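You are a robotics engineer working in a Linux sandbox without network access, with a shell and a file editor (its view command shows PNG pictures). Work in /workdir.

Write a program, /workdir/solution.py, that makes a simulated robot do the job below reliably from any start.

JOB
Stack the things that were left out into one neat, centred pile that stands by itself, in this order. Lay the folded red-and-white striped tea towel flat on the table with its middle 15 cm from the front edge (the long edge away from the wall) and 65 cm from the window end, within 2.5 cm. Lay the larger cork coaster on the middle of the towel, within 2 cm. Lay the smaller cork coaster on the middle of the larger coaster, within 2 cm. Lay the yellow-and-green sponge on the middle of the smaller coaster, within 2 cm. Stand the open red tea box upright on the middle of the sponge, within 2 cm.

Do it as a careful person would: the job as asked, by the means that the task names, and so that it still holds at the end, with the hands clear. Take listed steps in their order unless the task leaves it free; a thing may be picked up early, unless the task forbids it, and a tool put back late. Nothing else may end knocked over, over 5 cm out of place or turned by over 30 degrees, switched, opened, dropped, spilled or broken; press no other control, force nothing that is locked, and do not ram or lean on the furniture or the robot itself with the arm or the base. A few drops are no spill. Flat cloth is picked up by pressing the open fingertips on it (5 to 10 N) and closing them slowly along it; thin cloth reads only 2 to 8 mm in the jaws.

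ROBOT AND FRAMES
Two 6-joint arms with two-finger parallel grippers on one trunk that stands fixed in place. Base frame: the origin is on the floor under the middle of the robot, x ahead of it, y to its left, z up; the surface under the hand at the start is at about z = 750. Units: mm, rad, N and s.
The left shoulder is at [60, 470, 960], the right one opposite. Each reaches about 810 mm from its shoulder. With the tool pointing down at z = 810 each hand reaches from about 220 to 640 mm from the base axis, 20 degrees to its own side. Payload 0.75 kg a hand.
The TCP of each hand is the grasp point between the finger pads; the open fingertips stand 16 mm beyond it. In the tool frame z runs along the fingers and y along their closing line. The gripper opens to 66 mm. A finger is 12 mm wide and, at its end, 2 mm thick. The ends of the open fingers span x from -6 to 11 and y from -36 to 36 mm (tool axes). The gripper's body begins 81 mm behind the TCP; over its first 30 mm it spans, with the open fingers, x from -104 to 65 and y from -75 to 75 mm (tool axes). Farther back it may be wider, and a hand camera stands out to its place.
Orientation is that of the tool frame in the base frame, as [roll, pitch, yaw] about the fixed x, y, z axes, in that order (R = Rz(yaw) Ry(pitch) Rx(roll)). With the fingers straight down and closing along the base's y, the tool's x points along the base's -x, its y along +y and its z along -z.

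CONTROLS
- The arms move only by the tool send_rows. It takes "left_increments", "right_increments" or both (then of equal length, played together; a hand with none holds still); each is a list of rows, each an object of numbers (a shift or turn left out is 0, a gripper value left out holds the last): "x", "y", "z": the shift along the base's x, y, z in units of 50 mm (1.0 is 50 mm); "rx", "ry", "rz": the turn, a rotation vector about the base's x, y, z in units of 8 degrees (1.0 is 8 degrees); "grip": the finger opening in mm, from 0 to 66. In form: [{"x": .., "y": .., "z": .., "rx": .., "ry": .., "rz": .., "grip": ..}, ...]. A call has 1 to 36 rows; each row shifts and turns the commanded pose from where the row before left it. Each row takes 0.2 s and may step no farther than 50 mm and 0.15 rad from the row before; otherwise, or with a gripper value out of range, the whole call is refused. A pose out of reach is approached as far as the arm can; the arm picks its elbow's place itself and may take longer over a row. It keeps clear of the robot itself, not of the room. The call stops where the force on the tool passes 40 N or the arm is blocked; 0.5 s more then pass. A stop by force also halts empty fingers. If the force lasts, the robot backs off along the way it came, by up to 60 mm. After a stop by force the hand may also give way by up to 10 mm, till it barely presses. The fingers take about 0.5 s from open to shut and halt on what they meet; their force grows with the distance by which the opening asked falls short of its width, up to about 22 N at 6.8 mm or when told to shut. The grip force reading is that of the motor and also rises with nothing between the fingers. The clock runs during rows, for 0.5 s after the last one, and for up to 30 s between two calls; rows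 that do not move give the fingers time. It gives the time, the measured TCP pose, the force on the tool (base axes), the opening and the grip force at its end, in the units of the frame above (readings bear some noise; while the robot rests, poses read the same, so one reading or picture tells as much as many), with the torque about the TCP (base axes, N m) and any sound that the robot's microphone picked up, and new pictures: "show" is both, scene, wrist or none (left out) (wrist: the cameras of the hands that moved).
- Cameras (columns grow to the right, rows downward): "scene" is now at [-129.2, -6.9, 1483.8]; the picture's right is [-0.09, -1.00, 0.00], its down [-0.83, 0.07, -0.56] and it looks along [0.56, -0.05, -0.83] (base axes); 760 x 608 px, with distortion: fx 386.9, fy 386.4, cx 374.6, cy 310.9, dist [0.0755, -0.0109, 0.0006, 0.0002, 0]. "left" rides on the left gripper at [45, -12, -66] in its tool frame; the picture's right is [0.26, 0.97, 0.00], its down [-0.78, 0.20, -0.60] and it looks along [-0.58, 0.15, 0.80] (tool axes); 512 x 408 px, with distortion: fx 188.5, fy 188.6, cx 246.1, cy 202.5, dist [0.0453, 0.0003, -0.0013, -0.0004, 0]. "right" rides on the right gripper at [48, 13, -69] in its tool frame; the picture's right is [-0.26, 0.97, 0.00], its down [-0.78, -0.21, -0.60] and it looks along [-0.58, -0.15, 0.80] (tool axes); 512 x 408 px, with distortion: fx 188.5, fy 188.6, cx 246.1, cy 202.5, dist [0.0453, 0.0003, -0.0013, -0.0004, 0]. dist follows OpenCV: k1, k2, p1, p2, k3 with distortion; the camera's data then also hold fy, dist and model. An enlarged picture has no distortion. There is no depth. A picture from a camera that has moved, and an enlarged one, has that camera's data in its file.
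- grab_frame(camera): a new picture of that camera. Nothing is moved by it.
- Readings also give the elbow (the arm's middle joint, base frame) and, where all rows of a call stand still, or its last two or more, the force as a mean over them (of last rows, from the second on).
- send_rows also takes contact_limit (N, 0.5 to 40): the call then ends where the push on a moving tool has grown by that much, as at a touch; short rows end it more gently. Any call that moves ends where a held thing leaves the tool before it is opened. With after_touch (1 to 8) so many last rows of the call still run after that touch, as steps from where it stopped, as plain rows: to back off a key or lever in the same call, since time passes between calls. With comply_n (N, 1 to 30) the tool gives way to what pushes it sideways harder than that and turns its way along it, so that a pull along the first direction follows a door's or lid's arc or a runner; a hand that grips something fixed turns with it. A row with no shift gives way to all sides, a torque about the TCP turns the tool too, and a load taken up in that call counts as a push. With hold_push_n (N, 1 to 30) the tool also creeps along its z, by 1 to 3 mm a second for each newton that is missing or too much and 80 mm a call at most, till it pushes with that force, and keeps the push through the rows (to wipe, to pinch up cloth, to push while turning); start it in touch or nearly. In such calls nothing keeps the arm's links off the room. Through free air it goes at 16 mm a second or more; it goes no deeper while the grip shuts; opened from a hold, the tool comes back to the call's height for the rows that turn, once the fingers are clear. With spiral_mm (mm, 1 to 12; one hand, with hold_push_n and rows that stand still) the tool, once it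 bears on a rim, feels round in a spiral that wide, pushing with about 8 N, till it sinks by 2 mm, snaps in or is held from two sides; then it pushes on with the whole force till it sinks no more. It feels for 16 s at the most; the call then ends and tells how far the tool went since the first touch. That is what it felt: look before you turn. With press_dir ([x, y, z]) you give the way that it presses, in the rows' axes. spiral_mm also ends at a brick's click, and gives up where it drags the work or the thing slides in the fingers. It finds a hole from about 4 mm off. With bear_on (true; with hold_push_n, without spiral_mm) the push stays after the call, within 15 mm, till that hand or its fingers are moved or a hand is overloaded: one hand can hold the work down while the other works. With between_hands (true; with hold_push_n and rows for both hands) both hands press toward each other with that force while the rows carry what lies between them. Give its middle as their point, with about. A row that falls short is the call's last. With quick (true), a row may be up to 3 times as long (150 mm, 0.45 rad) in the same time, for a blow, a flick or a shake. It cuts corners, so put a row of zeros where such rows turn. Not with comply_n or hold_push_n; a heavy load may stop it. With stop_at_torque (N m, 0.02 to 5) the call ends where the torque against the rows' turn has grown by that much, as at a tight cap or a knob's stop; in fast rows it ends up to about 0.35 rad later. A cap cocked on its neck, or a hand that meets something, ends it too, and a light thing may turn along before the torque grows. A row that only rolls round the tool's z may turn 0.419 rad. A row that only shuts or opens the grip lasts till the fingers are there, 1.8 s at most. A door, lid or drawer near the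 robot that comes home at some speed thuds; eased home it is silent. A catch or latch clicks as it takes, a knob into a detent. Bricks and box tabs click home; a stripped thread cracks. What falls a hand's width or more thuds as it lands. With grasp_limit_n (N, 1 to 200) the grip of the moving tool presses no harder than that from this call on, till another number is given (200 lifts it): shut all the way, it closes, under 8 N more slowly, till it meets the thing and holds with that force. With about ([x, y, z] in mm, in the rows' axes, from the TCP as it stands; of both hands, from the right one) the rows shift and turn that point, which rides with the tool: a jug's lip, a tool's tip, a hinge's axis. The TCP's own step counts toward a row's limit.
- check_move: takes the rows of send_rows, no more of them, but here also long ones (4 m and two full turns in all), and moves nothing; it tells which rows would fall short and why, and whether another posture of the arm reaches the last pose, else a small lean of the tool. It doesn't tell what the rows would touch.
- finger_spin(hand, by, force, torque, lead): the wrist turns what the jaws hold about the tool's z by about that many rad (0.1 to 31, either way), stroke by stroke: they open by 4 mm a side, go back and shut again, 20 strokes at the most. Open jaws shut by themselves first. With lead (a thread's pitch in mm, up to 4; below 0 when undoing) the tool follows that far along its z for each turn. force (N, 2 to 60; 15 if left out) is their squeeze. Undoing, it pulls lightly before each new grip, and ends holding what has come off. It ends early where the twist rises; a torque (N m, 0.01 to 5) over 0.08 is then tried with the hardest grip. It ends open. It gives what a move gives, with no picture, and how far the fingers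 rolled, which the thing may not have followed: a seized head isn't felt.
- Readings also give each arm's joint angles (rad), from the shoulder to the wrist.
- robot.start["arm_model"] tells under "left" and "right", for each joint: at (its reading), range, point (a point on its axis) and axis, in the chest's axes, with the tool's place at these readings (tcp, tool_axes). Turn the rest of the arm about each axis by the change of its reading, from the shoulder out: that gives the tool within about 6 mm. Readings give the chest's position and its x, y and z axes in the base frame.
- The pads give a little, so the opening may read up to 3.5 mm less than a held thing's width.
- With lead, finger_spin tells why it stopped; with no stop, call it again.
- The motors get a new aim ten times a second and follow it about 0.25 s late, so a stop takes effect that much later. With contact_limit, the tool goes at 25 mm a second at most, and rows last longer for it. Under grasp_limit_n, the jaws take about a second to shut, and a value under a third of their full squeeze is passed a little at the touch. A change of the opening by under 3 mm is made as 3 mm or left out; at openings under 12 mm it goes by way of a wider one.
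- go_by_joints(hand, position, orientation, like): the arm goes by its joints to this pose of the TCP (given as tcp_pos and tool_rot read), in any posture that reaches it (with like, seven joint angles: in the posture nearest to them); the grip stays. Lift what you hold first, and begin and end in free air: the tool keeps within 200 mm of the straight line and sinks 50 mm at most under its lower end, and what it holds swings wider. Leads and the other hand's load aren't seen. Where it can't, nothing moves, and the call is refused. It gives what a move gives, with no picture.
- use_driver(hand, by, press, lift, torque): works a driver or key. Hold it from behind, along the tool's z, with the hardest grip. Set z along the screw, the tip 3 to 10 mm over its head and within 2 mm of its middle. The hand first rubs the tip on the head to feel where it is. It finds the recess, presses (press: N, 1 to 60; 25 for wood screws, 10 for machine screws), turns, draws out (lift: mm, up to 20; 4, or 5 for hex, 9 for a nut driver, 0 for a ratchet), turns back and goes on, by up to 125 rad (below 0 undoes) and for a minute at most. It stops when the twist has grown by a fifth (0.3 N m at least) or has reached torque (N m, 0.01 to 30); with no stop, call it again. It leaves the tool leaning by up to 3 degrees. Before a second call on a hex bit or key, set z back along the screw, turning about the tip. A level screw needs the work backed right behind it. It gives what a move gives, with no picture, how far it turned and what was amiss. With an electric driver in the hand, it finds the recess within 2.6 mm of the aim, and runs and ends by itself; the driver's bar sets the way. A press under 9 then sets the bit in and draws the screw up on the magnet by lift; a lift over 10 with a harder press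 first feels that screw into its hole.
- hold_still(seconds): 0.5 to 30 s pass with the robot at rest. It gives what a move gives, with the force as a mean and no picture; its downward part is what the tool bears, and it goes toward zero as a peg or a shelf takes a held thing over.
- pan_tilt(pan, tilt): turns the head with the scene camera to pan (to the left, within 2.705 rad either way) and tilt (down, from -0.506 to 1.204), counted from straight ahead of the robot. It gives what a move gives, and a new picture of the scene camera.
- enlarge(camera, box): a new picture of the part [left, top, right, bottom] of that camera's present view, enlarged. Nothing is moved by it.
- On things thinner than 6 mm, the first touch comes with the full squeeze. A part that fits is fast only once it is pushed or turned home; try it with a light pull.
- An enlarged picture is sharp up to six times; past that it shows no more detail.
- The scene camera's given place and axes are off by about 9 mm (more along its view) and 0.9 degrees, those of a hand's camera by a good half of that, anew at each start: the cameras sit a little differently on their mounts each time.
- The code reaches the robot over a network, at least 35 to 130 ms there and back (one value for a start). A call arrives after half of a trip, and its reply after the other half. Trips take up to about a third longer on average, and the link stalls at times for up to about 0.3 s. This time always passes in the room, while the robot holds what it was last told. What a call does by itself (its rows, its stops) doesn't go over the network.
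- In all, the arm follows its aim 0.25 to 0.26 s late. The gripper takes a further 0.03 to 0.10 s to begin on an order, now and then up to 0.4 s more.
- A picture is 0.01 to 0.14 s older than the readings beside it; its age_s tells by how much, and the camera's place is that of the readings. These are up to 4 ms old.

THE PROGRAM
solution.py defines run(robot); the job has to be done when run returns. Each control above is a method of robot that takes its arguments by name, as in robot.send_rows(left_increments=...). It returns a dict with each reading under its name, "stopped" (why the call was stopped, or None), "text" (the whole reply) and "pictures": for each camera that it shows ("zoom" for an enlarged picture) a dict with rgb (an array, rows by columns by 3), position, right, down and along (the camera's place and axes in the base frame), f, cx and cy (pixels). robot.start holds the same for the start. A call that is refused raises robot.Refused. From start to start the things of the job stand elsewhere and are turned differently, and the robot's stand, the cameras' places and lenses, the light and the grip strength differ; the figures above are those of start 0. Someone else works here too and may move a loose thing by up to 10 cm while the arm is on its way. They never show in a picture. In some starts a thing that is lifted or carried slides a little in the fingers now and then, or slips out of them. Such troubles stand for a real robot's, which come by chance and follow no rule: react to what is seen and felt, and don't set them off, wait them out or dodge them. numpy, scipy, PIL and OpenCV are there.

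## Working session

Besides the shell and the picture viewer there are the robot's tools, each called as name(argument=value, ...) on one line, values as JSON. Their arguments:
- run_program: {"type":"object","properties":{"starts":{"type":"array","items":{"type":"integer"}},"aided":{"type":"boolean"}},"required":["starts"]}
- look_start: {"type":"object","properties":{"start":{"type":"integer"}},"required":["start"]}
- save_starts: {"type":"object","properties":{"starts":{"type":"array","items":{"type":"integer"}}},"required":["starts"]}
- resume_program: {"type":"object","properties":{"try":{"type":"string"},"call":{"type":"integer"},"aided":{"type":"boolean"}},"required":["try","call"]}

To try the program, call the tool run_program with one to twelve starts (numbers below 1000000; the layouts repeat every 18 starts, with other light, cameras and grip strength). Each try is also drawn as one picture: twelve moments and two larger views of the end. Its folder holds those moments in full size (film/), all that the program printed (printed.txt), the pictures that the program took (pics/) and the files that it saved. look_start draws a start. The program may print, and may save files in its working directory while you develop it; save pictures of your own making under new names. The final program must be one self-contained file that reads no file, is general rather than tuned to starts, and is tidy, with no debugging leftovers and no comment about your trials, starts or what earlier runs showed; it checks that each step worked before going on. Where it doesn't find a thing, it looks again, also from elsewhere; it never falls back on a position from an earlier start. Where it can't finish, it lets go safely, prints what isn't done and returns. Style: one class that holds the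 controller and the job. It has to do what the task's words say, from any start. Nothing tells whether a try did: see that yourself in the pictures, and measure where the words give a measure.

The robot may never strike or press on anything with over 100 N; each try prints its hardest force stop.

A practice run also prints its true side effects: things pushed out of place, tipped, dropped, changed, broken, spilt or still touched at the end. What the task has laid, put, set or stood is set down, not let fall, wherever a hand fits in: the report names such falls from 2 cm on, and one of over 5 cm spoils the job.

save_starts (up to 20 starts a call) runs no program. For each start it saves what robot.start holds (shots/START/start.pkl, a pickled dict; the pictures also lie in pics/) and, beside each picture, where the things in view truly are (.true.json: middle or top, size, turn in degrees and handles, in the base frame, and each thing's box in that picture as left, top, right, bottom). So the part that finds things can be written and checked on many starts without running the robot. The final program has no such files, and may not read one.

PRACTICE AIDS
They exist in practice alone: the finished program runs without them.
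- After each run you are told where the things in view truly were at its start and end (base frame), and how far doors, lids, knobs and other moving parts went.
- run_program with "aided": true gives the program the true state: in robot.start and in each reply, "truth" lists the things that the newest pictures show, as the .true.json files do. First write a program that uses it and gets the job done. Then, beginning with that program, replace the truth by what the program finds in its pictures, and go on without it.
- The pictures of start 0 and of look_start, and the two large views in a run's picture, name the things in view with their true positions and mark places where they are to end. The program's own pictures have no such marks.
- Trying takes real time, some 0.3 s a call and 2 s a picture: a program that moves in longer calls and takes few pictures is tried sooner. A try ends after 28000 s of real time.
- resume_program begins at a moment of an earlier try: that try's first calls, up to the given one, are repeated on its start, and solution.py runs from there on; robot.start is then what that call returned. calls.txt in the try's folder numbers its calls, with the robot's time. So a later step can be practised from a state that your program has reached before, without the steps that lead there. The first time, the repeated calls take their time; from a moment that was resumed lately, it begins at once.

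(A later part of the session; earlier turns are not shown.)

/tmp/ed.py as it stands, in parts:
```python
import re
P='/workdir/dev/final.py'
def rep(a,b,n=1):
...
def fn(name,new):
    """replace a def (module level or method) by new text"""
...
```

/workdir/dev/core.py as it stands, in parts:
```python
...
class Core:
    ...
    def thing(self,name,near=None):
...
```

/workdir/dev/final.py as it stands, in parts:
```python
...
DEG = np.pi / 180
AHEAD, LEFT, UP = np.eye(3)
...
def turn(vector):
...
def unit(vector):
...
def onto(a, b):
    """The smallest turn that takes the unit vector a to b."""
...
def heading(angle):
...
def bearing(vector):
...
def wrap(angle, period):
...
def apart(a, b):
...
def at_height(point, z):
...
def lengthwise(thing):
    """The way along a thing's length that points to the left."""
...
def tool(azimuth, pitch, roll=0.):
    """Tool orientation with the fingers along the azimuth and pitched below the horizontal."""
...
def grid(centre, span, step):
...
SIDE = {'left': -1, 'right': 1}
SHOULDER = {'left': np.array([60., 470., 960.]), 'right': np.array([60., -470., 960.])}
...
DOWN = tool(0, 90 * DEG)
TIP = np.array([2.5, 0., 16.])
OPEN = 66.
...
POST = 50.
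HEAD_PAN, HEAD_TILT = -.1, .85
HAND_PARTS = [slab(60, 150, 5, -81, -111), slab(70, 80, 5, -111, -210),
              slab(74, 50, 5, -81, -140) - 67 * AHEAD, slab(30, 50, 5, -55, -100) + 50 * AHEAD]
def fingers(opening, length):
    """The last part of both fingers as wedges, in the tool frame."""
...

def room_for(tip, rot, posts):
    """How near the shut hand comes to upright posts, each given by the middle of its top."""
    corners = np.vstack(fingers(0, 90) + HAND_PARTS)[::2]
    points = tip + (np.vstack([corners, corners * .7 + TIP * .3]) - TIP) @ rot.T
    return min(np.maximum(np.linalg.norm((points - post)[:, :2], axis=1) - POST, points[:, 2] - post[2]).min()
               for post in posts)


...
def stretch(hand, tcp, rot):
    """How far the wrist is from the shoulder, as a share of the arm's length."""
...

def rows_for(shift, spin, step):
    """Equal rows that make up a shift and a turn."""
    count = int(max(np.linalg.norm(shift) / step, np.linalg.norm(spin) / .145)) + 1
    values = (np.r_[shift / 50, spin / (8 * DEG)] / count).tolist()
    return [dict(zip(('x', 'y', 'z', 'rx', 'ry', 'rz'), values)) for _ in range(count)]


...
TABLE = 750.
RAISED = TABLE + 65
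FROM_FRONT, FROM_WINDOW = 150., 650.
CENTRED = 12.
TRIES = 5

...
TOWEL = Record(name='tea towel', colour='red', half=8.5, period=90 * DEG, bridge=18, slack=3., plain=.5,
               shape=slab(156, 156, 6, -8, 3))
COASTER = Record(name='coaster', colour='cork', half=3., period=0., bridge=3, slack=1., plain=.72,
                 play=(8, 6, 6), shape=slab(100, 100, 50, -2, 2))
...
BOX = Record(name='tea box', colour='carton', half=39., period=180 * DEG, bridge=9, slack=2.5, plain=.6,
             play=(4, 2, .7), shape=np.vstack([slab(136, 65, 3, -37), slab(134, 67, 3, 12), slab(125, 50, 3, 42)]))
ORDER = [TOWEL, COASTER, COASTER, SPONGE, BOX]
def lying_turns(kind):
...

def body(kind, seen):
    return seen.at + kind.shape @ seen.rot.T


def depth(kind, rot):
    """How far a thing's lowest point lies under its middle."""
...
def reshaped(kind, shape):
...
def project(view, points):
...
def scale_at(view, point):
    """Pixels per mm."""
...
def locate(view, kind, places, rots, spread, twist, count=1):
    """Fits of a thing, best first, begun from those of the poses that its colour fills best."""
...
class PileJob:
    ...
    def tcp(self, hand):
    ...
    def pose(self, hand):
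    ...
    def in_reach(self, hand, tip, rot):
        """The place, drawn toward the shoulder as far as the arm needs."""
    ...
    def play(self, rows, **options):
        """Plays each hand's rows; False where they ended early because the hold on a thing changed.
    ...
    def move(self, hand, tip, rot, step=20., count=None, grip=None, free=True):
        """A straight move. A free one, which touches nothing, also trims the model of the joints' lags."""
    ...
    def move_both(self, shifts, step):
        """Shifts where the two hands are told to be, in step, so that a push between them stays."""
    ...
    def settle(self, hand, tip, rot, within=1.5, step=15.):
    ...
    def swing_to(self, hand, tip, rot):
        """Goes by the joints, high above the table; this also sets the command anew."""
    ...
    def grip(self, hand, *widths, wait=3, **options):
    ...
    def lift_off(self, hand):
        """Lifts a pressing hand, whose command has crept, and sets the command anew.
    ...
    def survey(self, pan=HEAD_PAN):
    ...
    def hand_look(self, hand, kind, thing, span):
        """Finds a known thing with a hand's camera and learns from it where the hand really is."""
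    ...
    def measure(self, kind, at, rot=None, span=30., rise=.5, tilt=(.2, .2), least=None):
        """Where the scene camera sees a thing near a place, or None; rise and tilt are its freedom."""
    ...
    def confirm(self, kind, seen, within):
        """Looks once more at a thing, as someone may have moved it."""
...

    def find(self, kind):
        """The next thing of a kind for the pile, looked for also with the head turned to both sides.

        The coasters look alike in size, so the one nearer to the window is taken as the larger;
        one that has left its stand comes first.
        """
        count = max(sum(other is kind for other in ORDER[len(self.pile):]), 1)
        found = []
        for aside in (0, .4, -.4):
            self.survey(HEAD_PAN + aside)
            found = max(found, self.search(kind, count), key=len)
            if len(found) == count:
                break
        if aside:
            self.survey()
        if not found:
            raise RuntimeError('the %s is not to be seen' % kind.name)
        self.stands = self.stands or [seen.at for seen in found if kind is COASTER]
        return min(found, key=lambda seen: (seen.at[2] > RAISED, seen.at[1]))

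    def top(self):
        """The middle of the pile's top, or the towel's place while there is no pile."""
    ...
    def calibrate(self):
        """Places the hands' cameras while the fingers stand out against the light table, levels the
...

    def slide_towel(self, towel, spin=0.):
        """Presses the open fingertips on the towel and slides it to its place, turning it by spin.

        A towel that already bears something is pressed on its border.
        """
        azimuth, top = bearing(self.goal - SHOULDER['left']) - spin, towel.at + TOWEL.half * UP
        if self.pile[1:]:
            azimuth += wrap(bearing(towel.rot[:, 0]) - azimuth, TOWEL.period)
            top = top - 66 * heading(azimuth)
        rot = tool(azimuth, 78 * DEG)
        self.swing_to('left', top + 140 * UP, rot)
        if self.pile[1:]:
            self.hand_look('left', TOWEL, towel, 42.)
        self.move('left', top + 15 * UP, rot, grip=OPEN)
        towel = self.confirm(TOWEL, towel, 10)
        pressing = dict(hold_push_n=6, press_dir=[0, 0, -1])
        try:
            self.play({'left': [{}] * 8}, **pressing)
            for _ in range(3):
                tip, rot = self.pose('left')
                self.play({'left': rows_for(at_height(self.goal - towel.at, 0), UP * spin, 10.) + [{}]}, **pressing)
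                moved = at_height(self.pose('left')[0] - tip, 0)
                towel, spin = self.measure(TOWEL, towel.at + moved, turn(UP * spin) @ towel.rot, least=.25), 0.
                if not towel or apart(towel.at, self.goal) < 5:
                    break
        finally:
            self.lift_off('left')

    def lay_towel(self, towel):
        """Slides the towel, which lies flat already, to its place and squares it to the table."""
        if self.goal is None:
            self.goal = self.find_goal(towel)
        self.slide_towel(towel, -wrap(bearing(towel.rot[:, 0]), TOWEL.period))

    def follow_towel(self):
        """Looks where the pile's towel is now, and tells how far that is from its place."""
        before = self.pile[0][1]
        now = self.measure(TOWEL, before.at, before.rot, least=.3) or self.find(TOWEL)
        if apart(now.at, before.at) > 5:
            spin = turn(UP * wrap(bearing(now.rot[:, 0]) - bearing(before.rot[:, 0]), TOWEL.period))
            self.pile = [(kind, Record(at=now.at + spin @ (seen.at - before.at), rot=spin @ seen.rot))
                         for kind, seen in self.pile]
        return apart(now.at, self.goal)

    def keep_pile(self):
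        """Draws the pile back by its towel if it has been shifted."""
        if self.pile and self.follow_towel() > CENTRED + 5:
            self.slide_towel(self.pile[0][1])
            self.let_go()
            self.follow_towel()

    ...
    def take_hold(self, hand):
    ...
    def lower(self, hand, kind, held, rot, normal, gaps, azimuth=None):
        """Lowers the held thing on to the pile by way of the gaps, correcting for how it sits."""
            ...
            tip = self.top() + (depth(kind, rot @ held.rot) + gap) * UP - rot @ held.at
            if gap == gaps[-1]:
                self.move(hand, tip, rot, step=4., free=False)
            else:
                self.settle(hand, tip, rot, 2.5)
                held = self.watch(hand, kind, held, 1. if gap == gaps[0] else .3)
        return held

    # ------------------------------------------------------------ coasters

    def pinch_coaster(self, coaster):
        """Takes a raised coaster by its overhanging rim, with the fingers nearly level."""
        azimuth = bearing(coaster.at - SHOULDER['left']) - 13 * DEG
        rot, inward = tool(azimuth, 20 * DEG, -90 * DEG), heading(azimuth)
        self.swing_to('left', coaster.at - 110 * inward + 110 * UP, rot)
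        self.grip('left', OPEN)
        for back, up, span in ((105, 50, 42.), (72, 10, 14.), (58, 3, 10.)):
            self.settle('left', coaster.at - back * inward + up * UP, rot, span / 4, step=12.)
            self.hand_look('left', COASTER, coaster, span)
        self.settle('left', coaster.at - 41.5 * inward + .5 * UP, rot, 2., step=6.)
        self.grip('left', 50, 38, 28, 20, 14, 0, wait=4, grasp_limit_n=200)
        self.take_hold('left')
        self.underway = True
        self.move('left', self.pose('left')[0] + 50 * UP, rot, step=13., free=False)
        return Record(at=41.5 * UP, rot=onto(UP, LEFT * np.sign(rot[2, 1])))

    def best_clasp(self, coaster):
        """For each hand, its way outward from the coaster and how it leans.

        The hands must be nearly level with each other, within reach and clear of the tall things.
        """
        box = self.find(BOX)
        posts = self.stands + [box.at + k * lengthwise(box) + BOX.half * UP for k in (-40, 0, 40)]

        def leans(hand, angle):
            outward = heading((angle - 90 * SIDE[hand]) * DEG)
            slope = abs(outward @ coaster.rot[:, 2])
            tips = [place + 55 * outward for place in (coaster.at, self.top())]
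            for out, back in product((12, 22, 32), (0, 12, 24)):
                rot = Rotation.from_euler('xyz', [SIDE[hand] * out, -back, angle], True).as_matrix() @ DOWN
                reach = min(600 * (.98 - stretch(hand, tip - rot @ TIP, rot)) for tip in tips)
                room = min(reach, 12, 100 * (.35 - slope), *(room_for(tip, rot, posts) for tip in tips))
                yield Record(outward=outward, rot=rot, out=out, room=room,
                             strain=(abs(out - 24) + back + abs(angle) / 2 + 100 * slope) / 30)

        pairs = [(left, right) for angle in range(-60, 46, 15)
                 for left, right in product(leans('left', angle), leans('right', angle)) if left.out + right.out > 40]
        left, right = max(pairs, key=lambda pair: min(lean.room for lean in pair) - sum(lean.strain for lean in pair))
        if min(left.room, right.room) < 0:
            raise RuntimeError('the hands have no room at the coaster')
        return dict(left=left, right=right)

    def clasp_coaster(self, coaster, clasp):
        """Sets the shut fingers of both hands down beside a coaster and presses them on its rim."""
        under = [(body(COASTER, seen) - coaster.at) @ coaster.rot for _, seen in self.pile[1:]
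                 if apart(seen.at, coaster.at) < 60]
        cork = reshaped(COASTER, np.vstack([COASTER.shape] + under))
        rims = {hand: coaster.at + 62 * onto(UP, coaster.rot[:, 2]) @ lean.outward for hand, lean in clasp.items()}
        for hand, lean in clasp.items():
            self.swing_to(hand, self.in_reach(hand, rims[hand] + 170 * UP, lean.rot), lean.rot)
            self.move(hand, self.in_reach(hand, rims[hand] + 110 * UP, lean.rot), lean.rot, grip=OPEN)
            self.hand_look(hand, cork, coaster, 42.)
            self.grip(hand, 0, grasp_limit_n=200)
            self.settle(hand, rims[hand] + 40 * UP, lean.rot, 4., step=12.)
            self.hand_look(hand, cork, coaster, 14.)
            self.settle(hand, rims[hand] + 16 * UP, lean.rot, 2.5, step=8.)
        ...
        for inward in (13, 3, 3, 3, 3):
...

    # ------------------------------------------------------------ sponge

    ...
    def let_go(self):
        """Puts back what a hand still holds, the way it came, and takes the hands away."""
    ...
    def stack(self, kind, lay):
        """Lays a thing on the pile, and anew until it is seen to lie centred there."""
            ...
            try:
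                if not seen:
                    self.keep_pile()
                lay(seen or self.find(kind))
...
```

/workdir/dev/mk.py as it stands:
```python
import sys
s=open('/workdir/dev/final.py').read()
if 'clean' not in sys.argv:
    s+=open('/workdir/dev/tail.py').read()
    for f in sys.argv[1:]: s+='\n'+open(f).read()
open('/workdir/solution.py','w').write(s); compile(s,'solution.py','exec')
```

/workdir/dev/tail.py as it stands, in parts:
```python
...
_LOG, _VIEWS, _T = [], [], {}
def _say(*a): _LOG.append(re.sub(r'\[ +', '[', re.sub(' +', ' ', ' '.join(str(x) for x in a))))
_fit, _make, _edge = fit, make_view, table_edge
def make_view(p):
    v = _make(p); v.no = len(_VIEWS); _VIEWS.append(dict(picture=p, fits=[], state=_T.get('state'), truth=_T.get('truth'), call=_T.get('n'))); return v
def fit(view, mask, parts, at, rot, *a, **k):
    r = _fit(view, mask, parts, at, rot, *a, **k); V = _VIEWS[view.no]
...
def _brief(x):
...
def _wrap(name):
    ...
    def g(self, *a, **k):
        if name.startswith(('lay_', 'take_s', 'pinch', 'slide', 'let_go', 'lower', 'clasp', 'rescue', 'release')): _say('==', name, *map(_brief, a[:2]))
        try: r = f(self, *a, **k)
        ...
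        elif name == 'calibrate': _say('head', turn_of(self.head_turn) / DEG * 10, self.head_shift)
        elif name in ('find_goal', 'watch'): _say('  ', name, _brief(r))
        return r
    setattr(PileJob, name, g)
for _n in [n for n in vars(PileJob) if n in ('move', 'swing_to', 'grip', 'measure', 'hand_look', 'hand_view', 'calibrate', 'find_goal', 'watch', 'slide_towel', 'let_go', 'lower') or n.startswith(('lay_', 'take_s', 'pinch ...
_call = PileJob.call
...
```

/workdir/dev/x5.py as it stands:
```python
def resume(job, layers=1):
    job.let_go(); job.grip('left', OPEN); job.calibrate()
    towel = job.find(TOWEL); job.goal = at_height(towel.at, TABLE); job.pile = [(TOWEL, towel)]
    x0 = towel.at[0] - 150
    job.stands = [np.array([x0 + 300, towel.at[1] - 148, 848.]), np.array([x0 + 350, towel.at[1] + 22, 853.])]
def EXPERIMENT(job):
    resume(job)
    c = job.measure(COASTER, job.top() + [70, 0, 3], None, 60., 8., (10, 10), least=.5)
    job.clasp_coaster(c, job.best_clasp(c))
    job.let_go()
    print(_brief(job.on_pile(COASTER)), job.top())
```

View /workdir/pics/s.png

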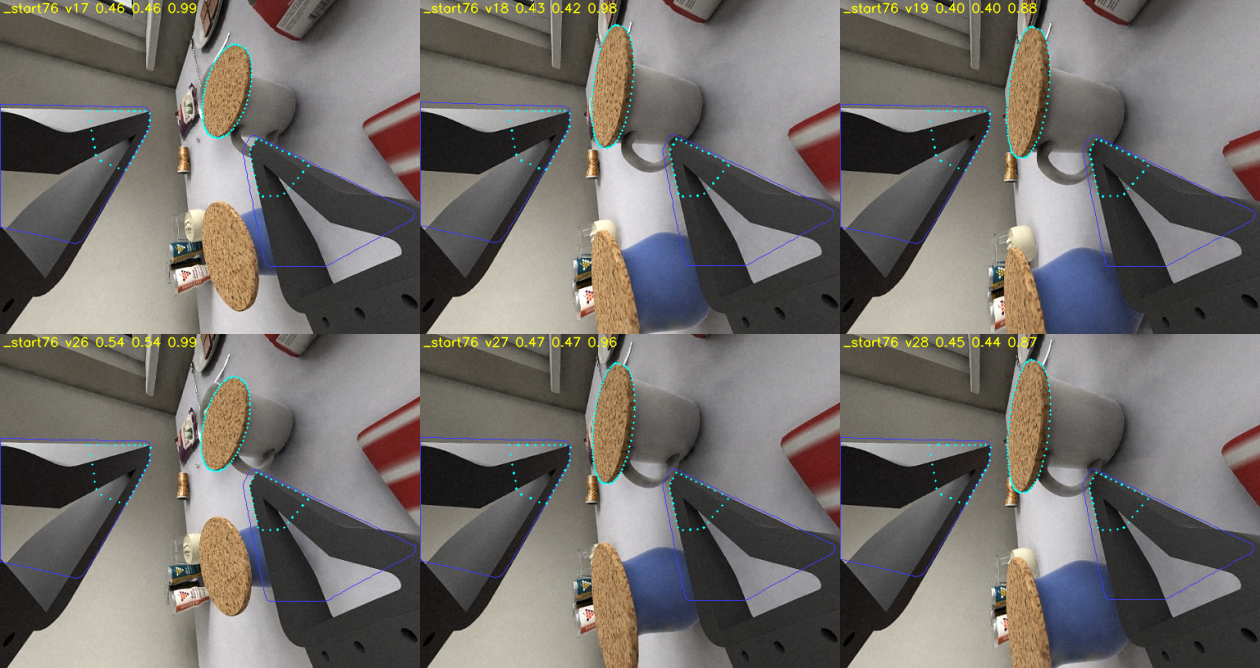

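```bash
cd /workdir; python3 - <<'EOF'
import glob,re,numpy as np
np.set_printoptions(precision=0,suppress=True,linewidth=200)
R={}
for f in sorted(glob.glob('runs/0[12][07-9]_start*/log.txt')+glob.glob('runs/030*/log.txt')):
    if f[5:8] in('010','018'): continue
    kind=None;ws=[]
    def flush():
        if kind and ws: R.setdefault(kind,[]).append((f[5:17].replace('_start',':').strip('/l'),np.array(ws)))
    for l in open(f):
        m=re.match(r'== lower \w+ (.*)',l)
        if m: flush(); kind=m.group(1); ws=[]
        m=re.match(r' *watch <\[(.*?)\]',l)
        if m: ws.append([float(x) for x in m.group(1).split()])
    flush()
for k,v in R.items():
    A=np.array([w[0] for n,w in v]); med=np.median(A,0); print(k,len(v),'median',med,'sd',A.std(0))
    if k!='sponge':
        for n,w in v:
            if np.linalg.norm(w[0]-med)>13 or np.linalg.norm(w[-1]-w[0])>7: print('  ',n,w[0]-med,w[-1]-med)
EOF
grep -h -A1 'grip l.*op [0-9]\.[0-9] [23]' runs/02[0789]*/log.txt runs/030*/log.txt | grep -o 'op [0-9.]*' | paste - - | awk '{print $2"/"$4}' | tr '\n' ' ' | cut -c1-900
```

```text
coaster 77 median [-1. -0. 43.] sd [5. 3. 4.]
   020:54 [-16.   6.  20.] [-16.   6.  20.]
   020:60 [-18. -11.  11.] [-19. -12.  13.]
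sponge 38 median [-34.   3.   2.] sd [2. 8. 4.]
tea box 34 median [  5. -26.  12.] sd [5. 3. 3.]
5.9/5.0 6.6/5.0 6.2/4.8 6.2/4.8 0.0/0.0 0.0/0.0 0.0/6.8 4.8/6.8 4.8/6.4 4.9/6.7 4.9/6.5 4.8/6.5 4.8/6.5 4.8/6.8 5.0/6.8 5.0/6.7 4.9/6.4 4.9/6.6 4.8/5.8 4.8/6.5 5.0/6.8 5.0/6.8 4.9/6.5 4.9/6.4 4.8/0.0 0.0/0.0 6.6/4.8 0.0/6.1 4.9/0.0 6.8/4.8 0.0/0.0 0.0/5.9 4.7/0.0 0.0/0.0 6.2/4.7 0.0/6.1 4.8/0.0 0.0/0.0 0.0/0.0 0.0/0.0 0.0/0.0 6.5/4.8 0.0/0.0 0.0/0.0 0.0/0.0 0.0/0.0 0.0/6.5 4.8/0.0 0.0/0.0 6.5/4.8 0.0/0.0 0.0/0.0 0.0/0.0 0.0/0.0 0.0/6.2 4.8/6.2 4.8/6.6 4.9/5.8 4.9/5.8 5.0/6.5 4.8/6.2 4.8/6.0 4.8/6.8 4.8/6.8 4.8/6.3 4.8/6.7 4.8/6.8 4.8/6.3 4.8/7.0 5.0/6.4 5.0/6.4 4.8/5.9 4.8/6.9 4.8/6.9 4.8/6.6 4.8/6.9 4.8/6.7 4.9/6.7 4.9/0.0 0.0/0.0 0.0/0.0 0.0/6.7 5.1/6.4 5.1/6.4 5.1/0.0 6.3/4.8 6.3/4.8 6.4/4.9 6.4/4.9 
```

```bash
cd /workdir/dev; cp final.py final_v4.py; cat > /tmp/e.py <<'EOF'
import sys; sys.path.insert(0,'/workdir/dev')
from ed import *
fn('room_for','''
def rim_tool(hand, azimuth, pitch):
    """Tool orientation with one finger above the other and the hand's camera on the robot's side."""
    return tool(azimuth, pitch, SIDE[hand] * 90 * DEG)
''')
rep('''def rows_for(shift''','''def room_for(hand, tips, rot, posts):
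    """The room that the shut hand has at these places, up to what is enough: within its reach and
    beside upright posts, each given by the middle of its top."""
    corners = np.vstack(fingers(0, 90) + HAND_PARTS)[::2]
    offsets = (np.vstack([corners, corners * .7 + TIP * .3]) - TIP) @ rot.T
    points = np.vstack([tip + offsets for tip in tips])
    gaps = [np.maximum(np.linalg.norm((points - post)[:, :2], axis=1) - POST, points[:, 2] - post[2]).min()
            for post in posts]
    return min(12, *gaps, *(600 * (.98 - stretch(hand, tip - rot @ TIP, rot)) for tip in tips))


def rows_for(shift''')
rep("TRIES = 5","TRIES = 7")
rep('''def body(kind, seen):''','''def leaning_turns():
    return [np.eye(3)] + [turn(tilt * DEG * heading(way * DEG)) for tilt in (45, 80) for way in range(-180, 1, 30)]


def tilt_of(thing):
    return np.arccos(np.clip(thing.rot[2, 2], -1, 1))


def body(kind, seen):''')
rep("RAISED = TABLE + 65\n","RAISED = TABLE + 65\nSTEEP = 30 * DEG\n")
fn('search','''
    def hover(self, coaster):
        """How far a coaster, as it is seen, is from lying on something or leaning on a stand."""
        points = body(COASTER, coaster)
        foot, crest = points[points[:, 2].argmin()], points[points[:, 2].argmax()]
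        over_pile = min(apart(foot, self.top()), apart(coaster.at, self.top())) < 95
        gap = max(TABLE - foot[2], foot[2] - (self.top()[2] if over_pile else TABLE), 0) * (foot[2] < RAISED)
        if tilt_of(coaster) > STEEP and self.stands:
            gap += max(min(apart(crest, stand) for stand in self.stands) - POST, 0)
        return gap

    def measure_fallen(self, rough):
        """A coaster that may be tilted, or None. Its outline fits two poses, of which one hovers."""
        twin = turn(np.pi * unit(self.scene.position - rough.at)) @ rough.rot
        poses = [self.measure(COASTER, rough.at, rot, 12., 60., (15, 15), least=.45) for rot in (rough.rot, twin)]
        return min((seen for seen in poses if seen and self.hover(seen) < 15), key=self.hover, default=None)

    def search(self, kind, count, rise=.5):
        """Up to count things of a kind in the scene camera's view, other than on the pile."""
        height, rise = (TABLE + 80, 60.) if kind is COASTER else (TABLE + kind.half, rise)
        fallen = kind is COASTER and self.underway
        rots, tilt = (leaning_turns(), 15.) if fallen else (lying_turns(kind), .2)
        places = grid([480., 0., height], [330., 580., 0.], 10.)
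        if self.pile and kind is not TOWEL:
            places = places[np.linalg.norm(project(self.scene, places) - project(self.scene, self.top()), axis=1)
                            > 55 * scale_at(self.scene, self.top())]
        found = []
        for rough in locate(self.scene, kind, places, rots, [20., 20., rise], [tilt, tilt, 10.], count + 3):
            if len(found) < count and rough.share > .3:
                seen = self.measure_fallen(rough) if fallen else self.measure(kind, rough.at, rough.rot, 12., rise)
                if seen and all(apart(seen.at, other.at) > 20 for other in found):
                    found.append(seen)
        return found
''')
fn('find','''
    def find(self, kind):
        """The next thing of a kind for the pile, looked for also with the head turned to both sides.

        The coasters look alike in size, so the one nearer to the window is taken as the larger;
        one that has left its stand comes first.
        """
        count = max(sum(other is kind for other in ORDER[len(self.pile):]), 1)
        for aside in (0, 0, .4, -.4):
            self.survey(HEAD_PAN + aside)
            found = self.search(kind, count)
            if len(found) == count:
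                break
            self.underway |= kind is COASTER
        if aside:
            self.survey()
        if len(found) < count:
            raise RuntimeError('the %s is not to be seen' % kind.name)
        self.stands = self.stands or [seen.at for seen in found if kind is COASTER]
        return min(found, key=lambda seen: (seen.at[2] > RAISED, seen.at[1]))
''')
fn('slide_towel','''
    def slide_towel(self, towel, place, spin=0.):
        """Presses the open fingertips on the towel and slides it to a place, turning it by spin.

        A towel that may already bear something is pressed on its border.
        """
        azimuth, top = bearing(place - SHOULDER['left']) - spin, towel.at + TOWEL.half * UP
        if self.pile:
            azimuth += wrap(bearing(towel.rot[:, 0]) - azimuth, TOWEL.period)
            top = top - 65 * heading(azimuth)
        rot = tool(azimuth, 78 * DEG)
        self.swing_to('left', top + 140 * UP, rot)
        for up, span in ((110, 42.), (60, 14.)) if self.pile else ():
            self.move('left', top + up * UP, rot, grip=OPEN)
            self.hand_look('left', TOWEL, towel, span)
        self.move('left', top + 15 * UP, rot, grip=OPEN)
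        towel = self.confirm(TOWEL, towel, 10)
        pressing = dict(hold_push_n=6, press_dir=[0, 0, -1])
        try:
            self.play({'left': [{}] * 8}, **pressing)
            for _ in range(3):
                tip, rot = self.pose('left')
                self.play({'left': rows_for(at_height(place - towel.at, 0), UP * spin, 10.) + [{}]}, **pressing)
                moved = at_height(self.pose('left')[0] - tip, 0)
                towel, spin = self.measure(TOWEL, towel.at + moved, turn(UP * spin) @ towel.rot, least=.25), 0.
                if not towel or apart(towel.at, place) < 5:
                    break
        finally:
            self.lift_off('left')
''')
rep("self.slide_towel(towel, -wrap(","self.slide_towel(towel, self.goal, -wrap(")
rep("self.slide_towel(self.pile[0][1])\n","self.slide_towel(self.pile[0][1], self.goal)\n")
rep("now = self.measure(TOWEL, before.at, before.rot, least=.3) or self.find(TOWEL)","now = self.measure(TOWEL, before.at, before.rot, 70., least=.3) or self.find(TOWEL)")
rep("                if not seen:\n                    self.keep_pile()","                if not seen and not self.underway:\n                    self.keep_pile()")
s=open(P).read()
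a=s.index("    # ------------------------------------------------------------ coasters"); b=s.index("    # ------------------------------------------------------------ sponge")
new='''    # ------------------------------------------------------------ coasters

    def pinch_coaster(self, hand, coaster, azimuth, opening):
        """Takes a coaster by a free part of its rim, with the fingers nearly in its plane, and lifts it."""
        normal = coaster.rot[:, 2]
        rot, inward = onto(UP, normal) @ rim_tool(hand, azimuth, 20 * DEG), onto(UP, normal) @ heading(azimuth)
        self.swing_to(hand, at_height(coaster.at - 110 * inward + 60 * normal, 960), rot)
        self.grip(hand, opening)
        for back, up, span in ((105, 50, 42.), (72, 10, 14.), (58, 3, 10.)):
            self.settle(hand, coaster.at - back * inward + up * normal, rot, span / 4, step=12.)
            self.hand_look(hand, COASTER, coaster, span)
        self.settle(hand, coaster.at - 40.5 * inward + .5 * normal, rot, 2., step=6.)
        self.grip(hand, *(width for width in (50, 38, 28, 20, 14, 0) if width < opening), wait=4, grasp_limit_n=200)
        self.take_hold(hand)
        self.underway = True
        self.move(hand, self.pose(hand)[0] + 50 * at_height(normal, 1), rot, step=10., free=False)
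        return Record(at=41 * UP, rot=onto(UP, LEFT * SIDE[hand]))

    def set_down_coaster(self, hand, held, azimuth):
        """Lays the pinched coaster on the pile far rim first and draws the fingers out from it."""
        inward, rot = heading(azimuth), rim_tool(hand, azimuth, 24 * DEG)
        self.lower(hand, COASTER, held, rot, turn(24 * DEG * np.cross(UP, inward)) @ UP, (90, 14, -3))
        tip, rot = self.pose(hand)
        self.holder, self.underway = None, False
        self.move(hand, tip + 6 * inward, rot, count=15, grip=60, free=False)
        self.move(hand, tip - 25 * inward + 3 * UP, rot, step=5., free=False)
        self.move(hand, tip - 35 * inward + 70 * UP, rot, grip=OPEN)
        self.swing_to(hand, tip - 35 * inward + 170 * UP, rim_tool(hand, azimuth, 50 * DEG))

    def lay_coaster(self, coaster):
        """Takes a coaster from the stand whose top it overhangs, or from where it has fallen."""
        if coaster.at[2] < RAISED:
            self.underway = True
            box = self.find(BOX)
            posts = self.stands + [box.at + k * lengthwise(box) + BOX.half * UP for k in (-40, 0, 40)]
            return (self.lay_leaning_coaster if tilt_of(coaster) > STEEP else self.lay_flat_coaster)(coaster, posts)
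        held = self.pinch_coaster('left', coaster, bearing(coaster.at - SHOULDER['left']) - 13 * DEG, OPEN)
        rot = rim_tool('left', -50 * DEG, 24 * DEG)
        self.move('left', at_height(self.top(), self.pose('left')[0][2] - 20) - rot @ held.at, rot, free=False)
        self.set_down_coaster('left', held, -50 * DEG)

    # ------------------------------------------------------------ fallen coasters

    def lay_leaning_coaster(self, coaster, posts):
        """Pinches a coaster that leans on a stand by its side, with the hand that has room there."""
        normal, frame = coaster.rot[:, 2], onto(UP, coaster.rot[:, 2])

        def ease_of_pinch(hand, aside):
            azimuth = bearing(normal) + aside * DEG
            tips = [coaster.at + frame @ (up * UP - back * heading(azimuth)) for back, up in ((41, 0), (105, 50))]
            room = room_for(hand, tips, frame @ rim_tool(hand, azimuth, 20 * DEG), posts)
            return room, room - abs(abs(aside) - 20 - .6 * tilt_of(coaster) / DEG) / 5

        def ease_of_laying(azimuth):
            tips = [self.top() - 37 * heading(azimuth) + 20 * UP]
            return room_for(hand, tips, rim_tool(hand, azimuth, 24 * DEG), posts) + abs(azimuth)

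        hand, aside = max(product(SIDE, (-80, -65, -50, -35, 35, 50, 65, 80)), key=lambda way: ease_of_pinch(*way)[1])
        if ease_of_pinch(hand, aside)[0] < 0:
            raise RuntimeError('the hands have no room at the coaster')
        azimuth = max(SIDE[hand] * DEG * np.array([5, 20, 35, 50]), key=ease_of_laying)
        held = self.pinch_coaster(hand, coaster, bearing(normal) + aside * DEG, 26.)
        self.rise(hand, 980.)
        self.swing_to(hand, self.top() - 37 * heading(azimuth) + 190 * UP, rim_tool(hand, azimuth, 24 * DEG))
        self.set_down_coaster(hand, held, azimuth)

    def cork_under(self, coaster):
        """The points of the pile's coaster, if this one lies on it, in this one's frame."""
        return [(body(COASTER, seen) - coaster.at) @ coaster.rot for _, seen in self.pile[1:]
                if apart(seen.at, coaster.at) < 60]

    def point_at(self, hand, coaster, spot, rot):
        """Brings the shut fingers to just above a spot at a flat coaster."""
        cork = reshaped(COASTER, np.vstack([COASTER.shape] + self.cork_under(coaster)))
        self.swing_to(hand, self.in_reach(hand, spot + 170 * UP, rot), rot)
        self.move(hand, self.in_reach(hand, spot + 125 * UP, rot), rot, grip=OPEN)
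        self.hand_look(hand, cork, coaster, 42.)
        self.grip(hand, 0, grasp_limit_n=200)
        self.settle(hand, spot + 40 * UP, rot, 4., step=12.)
        self.hand_look(hand, cork, coaster, 14.)
        self.settle(hand, spot + 16 * UP, rot, 2.5, step=8.)

    def best_clasp(self, coaster, posts):
        """For each hand, its way outward from the coaster and how it leans; None if they have no room.

        The hands must be nearly level with each other, within reach and clear of the posts.
        """
        def leans(hand, angle):
            outward = heading((angle - 90 * SIDE[hand]) * DEG)
            slope = abs(outward @ coaster.rot[:, 2])
            tips = [place + 55 * outward for place in (coaster.at, self.top())]
            for out, back in product((12, 22, 32), (0, 12, 24)):
                rot = Rotation.from_euler('xyz', [SIDE[hand] * out, -back, angle], True).as_matrix() @ DOWN
                yield Record(outward=outward, rot=rot, out=out, room=room_for(hand, tips, rot, posts),
                             strain=(abs(out - 24) + back + abs(angle) / 2 + 100 * slope) / 30)

        pairs = [(left, right) for angle in range(-60, 46, 15)
                 for left, right in product(leans('left', angle), leans('right', angle)) if left.out + right.out > 40]
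        left, right = max(pairs, key=lambda pair: min(lean.room for lean in pair) - sum(lean.strain for lean in pair))
        return dict(left=left, right=right) if min(left.room, right.room) > 0 else None

    def make_room(self, coaster, posts):
        """Slides the towel out of the way or, once that is done, draws the coaster after it with a fingertip."""
        towel, aside = self.pile[0][1], self.goal - 55 * AHEAD
        if apart(towel.at, aside) > 25:
            return self.slide_towel(towel, aside)
        way = unit(at_height(towel.at - coaster.at, 0))
        start = coaster.at + 28 * onto(UP, coaster.rot[:, 2]) @ way + COASTER.half * UP
        end = start + way * np.clip(apart(towel.at, coaster.at) - 130, 25, 90)
        hand, rot = max(product(SIDE, [tool(azimuth * DEG, pitch * DEG) for pitch in (75, 62, 50)
                                       for azimuth in (0, -20, 20, -40, 40, -60, 60)]),
                        key=lambda choice: room_for(choice[0], [start, end], choice[1], posts))
        if room_for(hand, [start, end], rot, posts) < 0:
            raise RuntimeError('the hands have no room at the coaster')
        self.point_at(hand, coaster, start, rot)
        for place in (start - 8 * UP, end - 8 * UP, end + 40 * UP):
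            self.move(hand, place, rot, step=5., free=False)

    def clasp_coaster(self, coaster, clasp):
        """Sets the shut fingers of both hands down beside a coaster and presses them on its rim."""
        rims = {hand: coaster.at + 62 * onto(UP, coaster.rot[:, 2]) @ lean.outward for hand, lean in clasp.items()}
        for hand, lean in clasp.items():
            self.point_at(hand, coaster, rims[hand], lean.rot)
        for hand, lean in clasp.items():
            self.move(hand, rims[hand] - (7 if self.cork_under(coaster) else 11) * UP, lean.rot, step=4., free=False)
        self.move_both({hand: UP * (self.tcp(hand)[0] - self.wish[hand][0] - 1) for hand in SIDE}, 4.)
        for inward in (13, 3, 3, 3, 3):
            self.move_both({hand: -inward * lean.outward for hand, lean in clasp.items()}, 3.)
            if sum((self.tcp(hand)[0] - self.wish[hand][0]) @ lean.outward for hand, lean in clasp.items()) > 8:
                return
        raise RuntimeError('the coaster is not between the hands')

    def lay_flat_coaster(self, coaster, posts):
        """Lifts a coaster that has no free rim between both hands and lays it on the pile."""
        coaster = self.measure(COASTER, coaster.at, coaster.rot, 12., 4., (8, 8), least=.2) or coaster
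        clasp = self.best_clasp(coaster, posts)
        if not clasp:
            return self.make_room(coaster, posts)
        self.clasp_coaster(coaster, clasp)
        place = at_height(coaster.at, max(self.top()[2], coaster.at[2]) + 22)
        self.move_both({hand: place - coaster.at - 50 * UP * (onto(UP, coaster.rot[:, 2]) @ lean.outward)
                        for hand, lean in clasp.items()}, 6.)
        for gap in (20, 8):
            seen = self.measure(COASTER, place, None, 20., 6., (10, 10), least=.2) or Record(at=place, rot=np.eye(3))
            if seen.at[2] < place[2] - 14:
                raise RuntimeError('the coaster has not come along')
            place = self.top() + (depth(COASTER, seen.rot) / 2 + gap) * UP
            self.move_both(dict.fromkeys(SIDE, place - seen.at), 6.)
        self.move_both({hand: 22 * lean.outward for hand, lean in clasp.items()}, 4.)
        self.underway = False

'''
open(P,'w').write(s[:a]+new+s[b:])
EOF
python3 /tmp/e.py; cd /workdir; python3 - <<'EOF'
s=open('dev/tail.py').read()
s=s.replace("'clasp', 'rescue', 'release')): _say('==', name, *map(_brief, a[:2]))","'clasp', 'make_room', 'point_at', 'set_down', 'release')): _say('==', name, *map(_brief, [x for x in a[:3] if not isinstance(x, list)]))")
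s=s.replace("'move_both', 'rescue', 'release'))]","'move_both', 'make_room', 'point_at', 'set_down', 'release', 'measure_fallen'))]")
s=s.replace("elif name in ('find_goal', 'watch'): _say('  ', name, _brief(r))","elif name in ('find_goal', 'watch'): _say('  ', name, _brief(r))\n        elif name == 'measure_fallen': _say('  ', name, _brief(a[0]), '->', r and '%s n %s hover %.0f' % (r.at, r.rot[:, 2] * 100, self.hover(r)))")
open('dev/tail.py','w').write(s)
open('dev/x5.py','w').write('''def EXPERIMENT(job):
    job.let_go()
    for h in SIDE: job.grip(h, OPEN)
    job.calibrate()
    towel = job.find(TOWEL); job.goal = at_height(towel.at, TABLE); job.pile = [(TOWEL, towel)]
    x0 = round((towel.at[0] - 150) / 50) * 50
    T = [np.array(t['centre']) for t in _T['truth'] if 'towel' in t['name']][0]; d = at_height(towel.at - T, 0)
    job.stands = [np.array([x0 + 300, -100, 848.]) + d, np.array([x0 + 350, 70, 853.]) + d]
    job.survey()
    if not any(t['centre'][2] > 840 for t in _T['truth'] if 'coaster' in t['name']): job.pile.append((COASTER, job.measure(COASTER, job.top() + 3 * UP)))
    job.underway = True
    try:
        job.stack(COASTER, job.lay_coaster); print('laid'); job.keep_pile()
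    except RuntimeError as e: print('FAILED', e)
''')
EOF
python3 dev/mk.py dev/x5.py; for r in 030_start75 027_start55 027_start25 027_start28 027_start58 027_start9 026_start54 026_start25; do echo $r $(grep -A5 'lost its hold' runs/$r/log.txt | grep 'swing_to' | awk '{print $1}'); done; cp solution.py /tmp/s.py; python3 -m pyflakes dev/final.py 2>/dev/null
```

```text
030_start75 #45
027_start55 #46 #103
027_start25 #50 #106
027_start28 #46
027_start58 #47 #218
027_start9 #47 #105
026_start54 #48
026_start25 #48 #99
```

```bash
cd /workdir; ls; ls dev; wc -l dev/final.py
```

```text
dev
pics
runs
shots
solution.py
start0
__pycache__
base.py
cams.pkl
col.py
core.py
ds.py
ed.py
final.py
final_v1.py
final_v2.py
final_v3.py
final_v4.py
fingers.py
fingers2.py
lag.py
mk.py
rect.py
res.py
shapes.py
sheet.py
show.py
stat.py
t1.py
t10.py
t11.py
t12.py
t13.py
t14.py
t15.py
t2.py
t3.py
t4.py
t5.py
t6.py
t7.py
t8.py
t9.py
tail.py
vis.py
x1.py
x2.py
x3.py
x4.py
x5.py
x6.py
1179 dev/final.py
```

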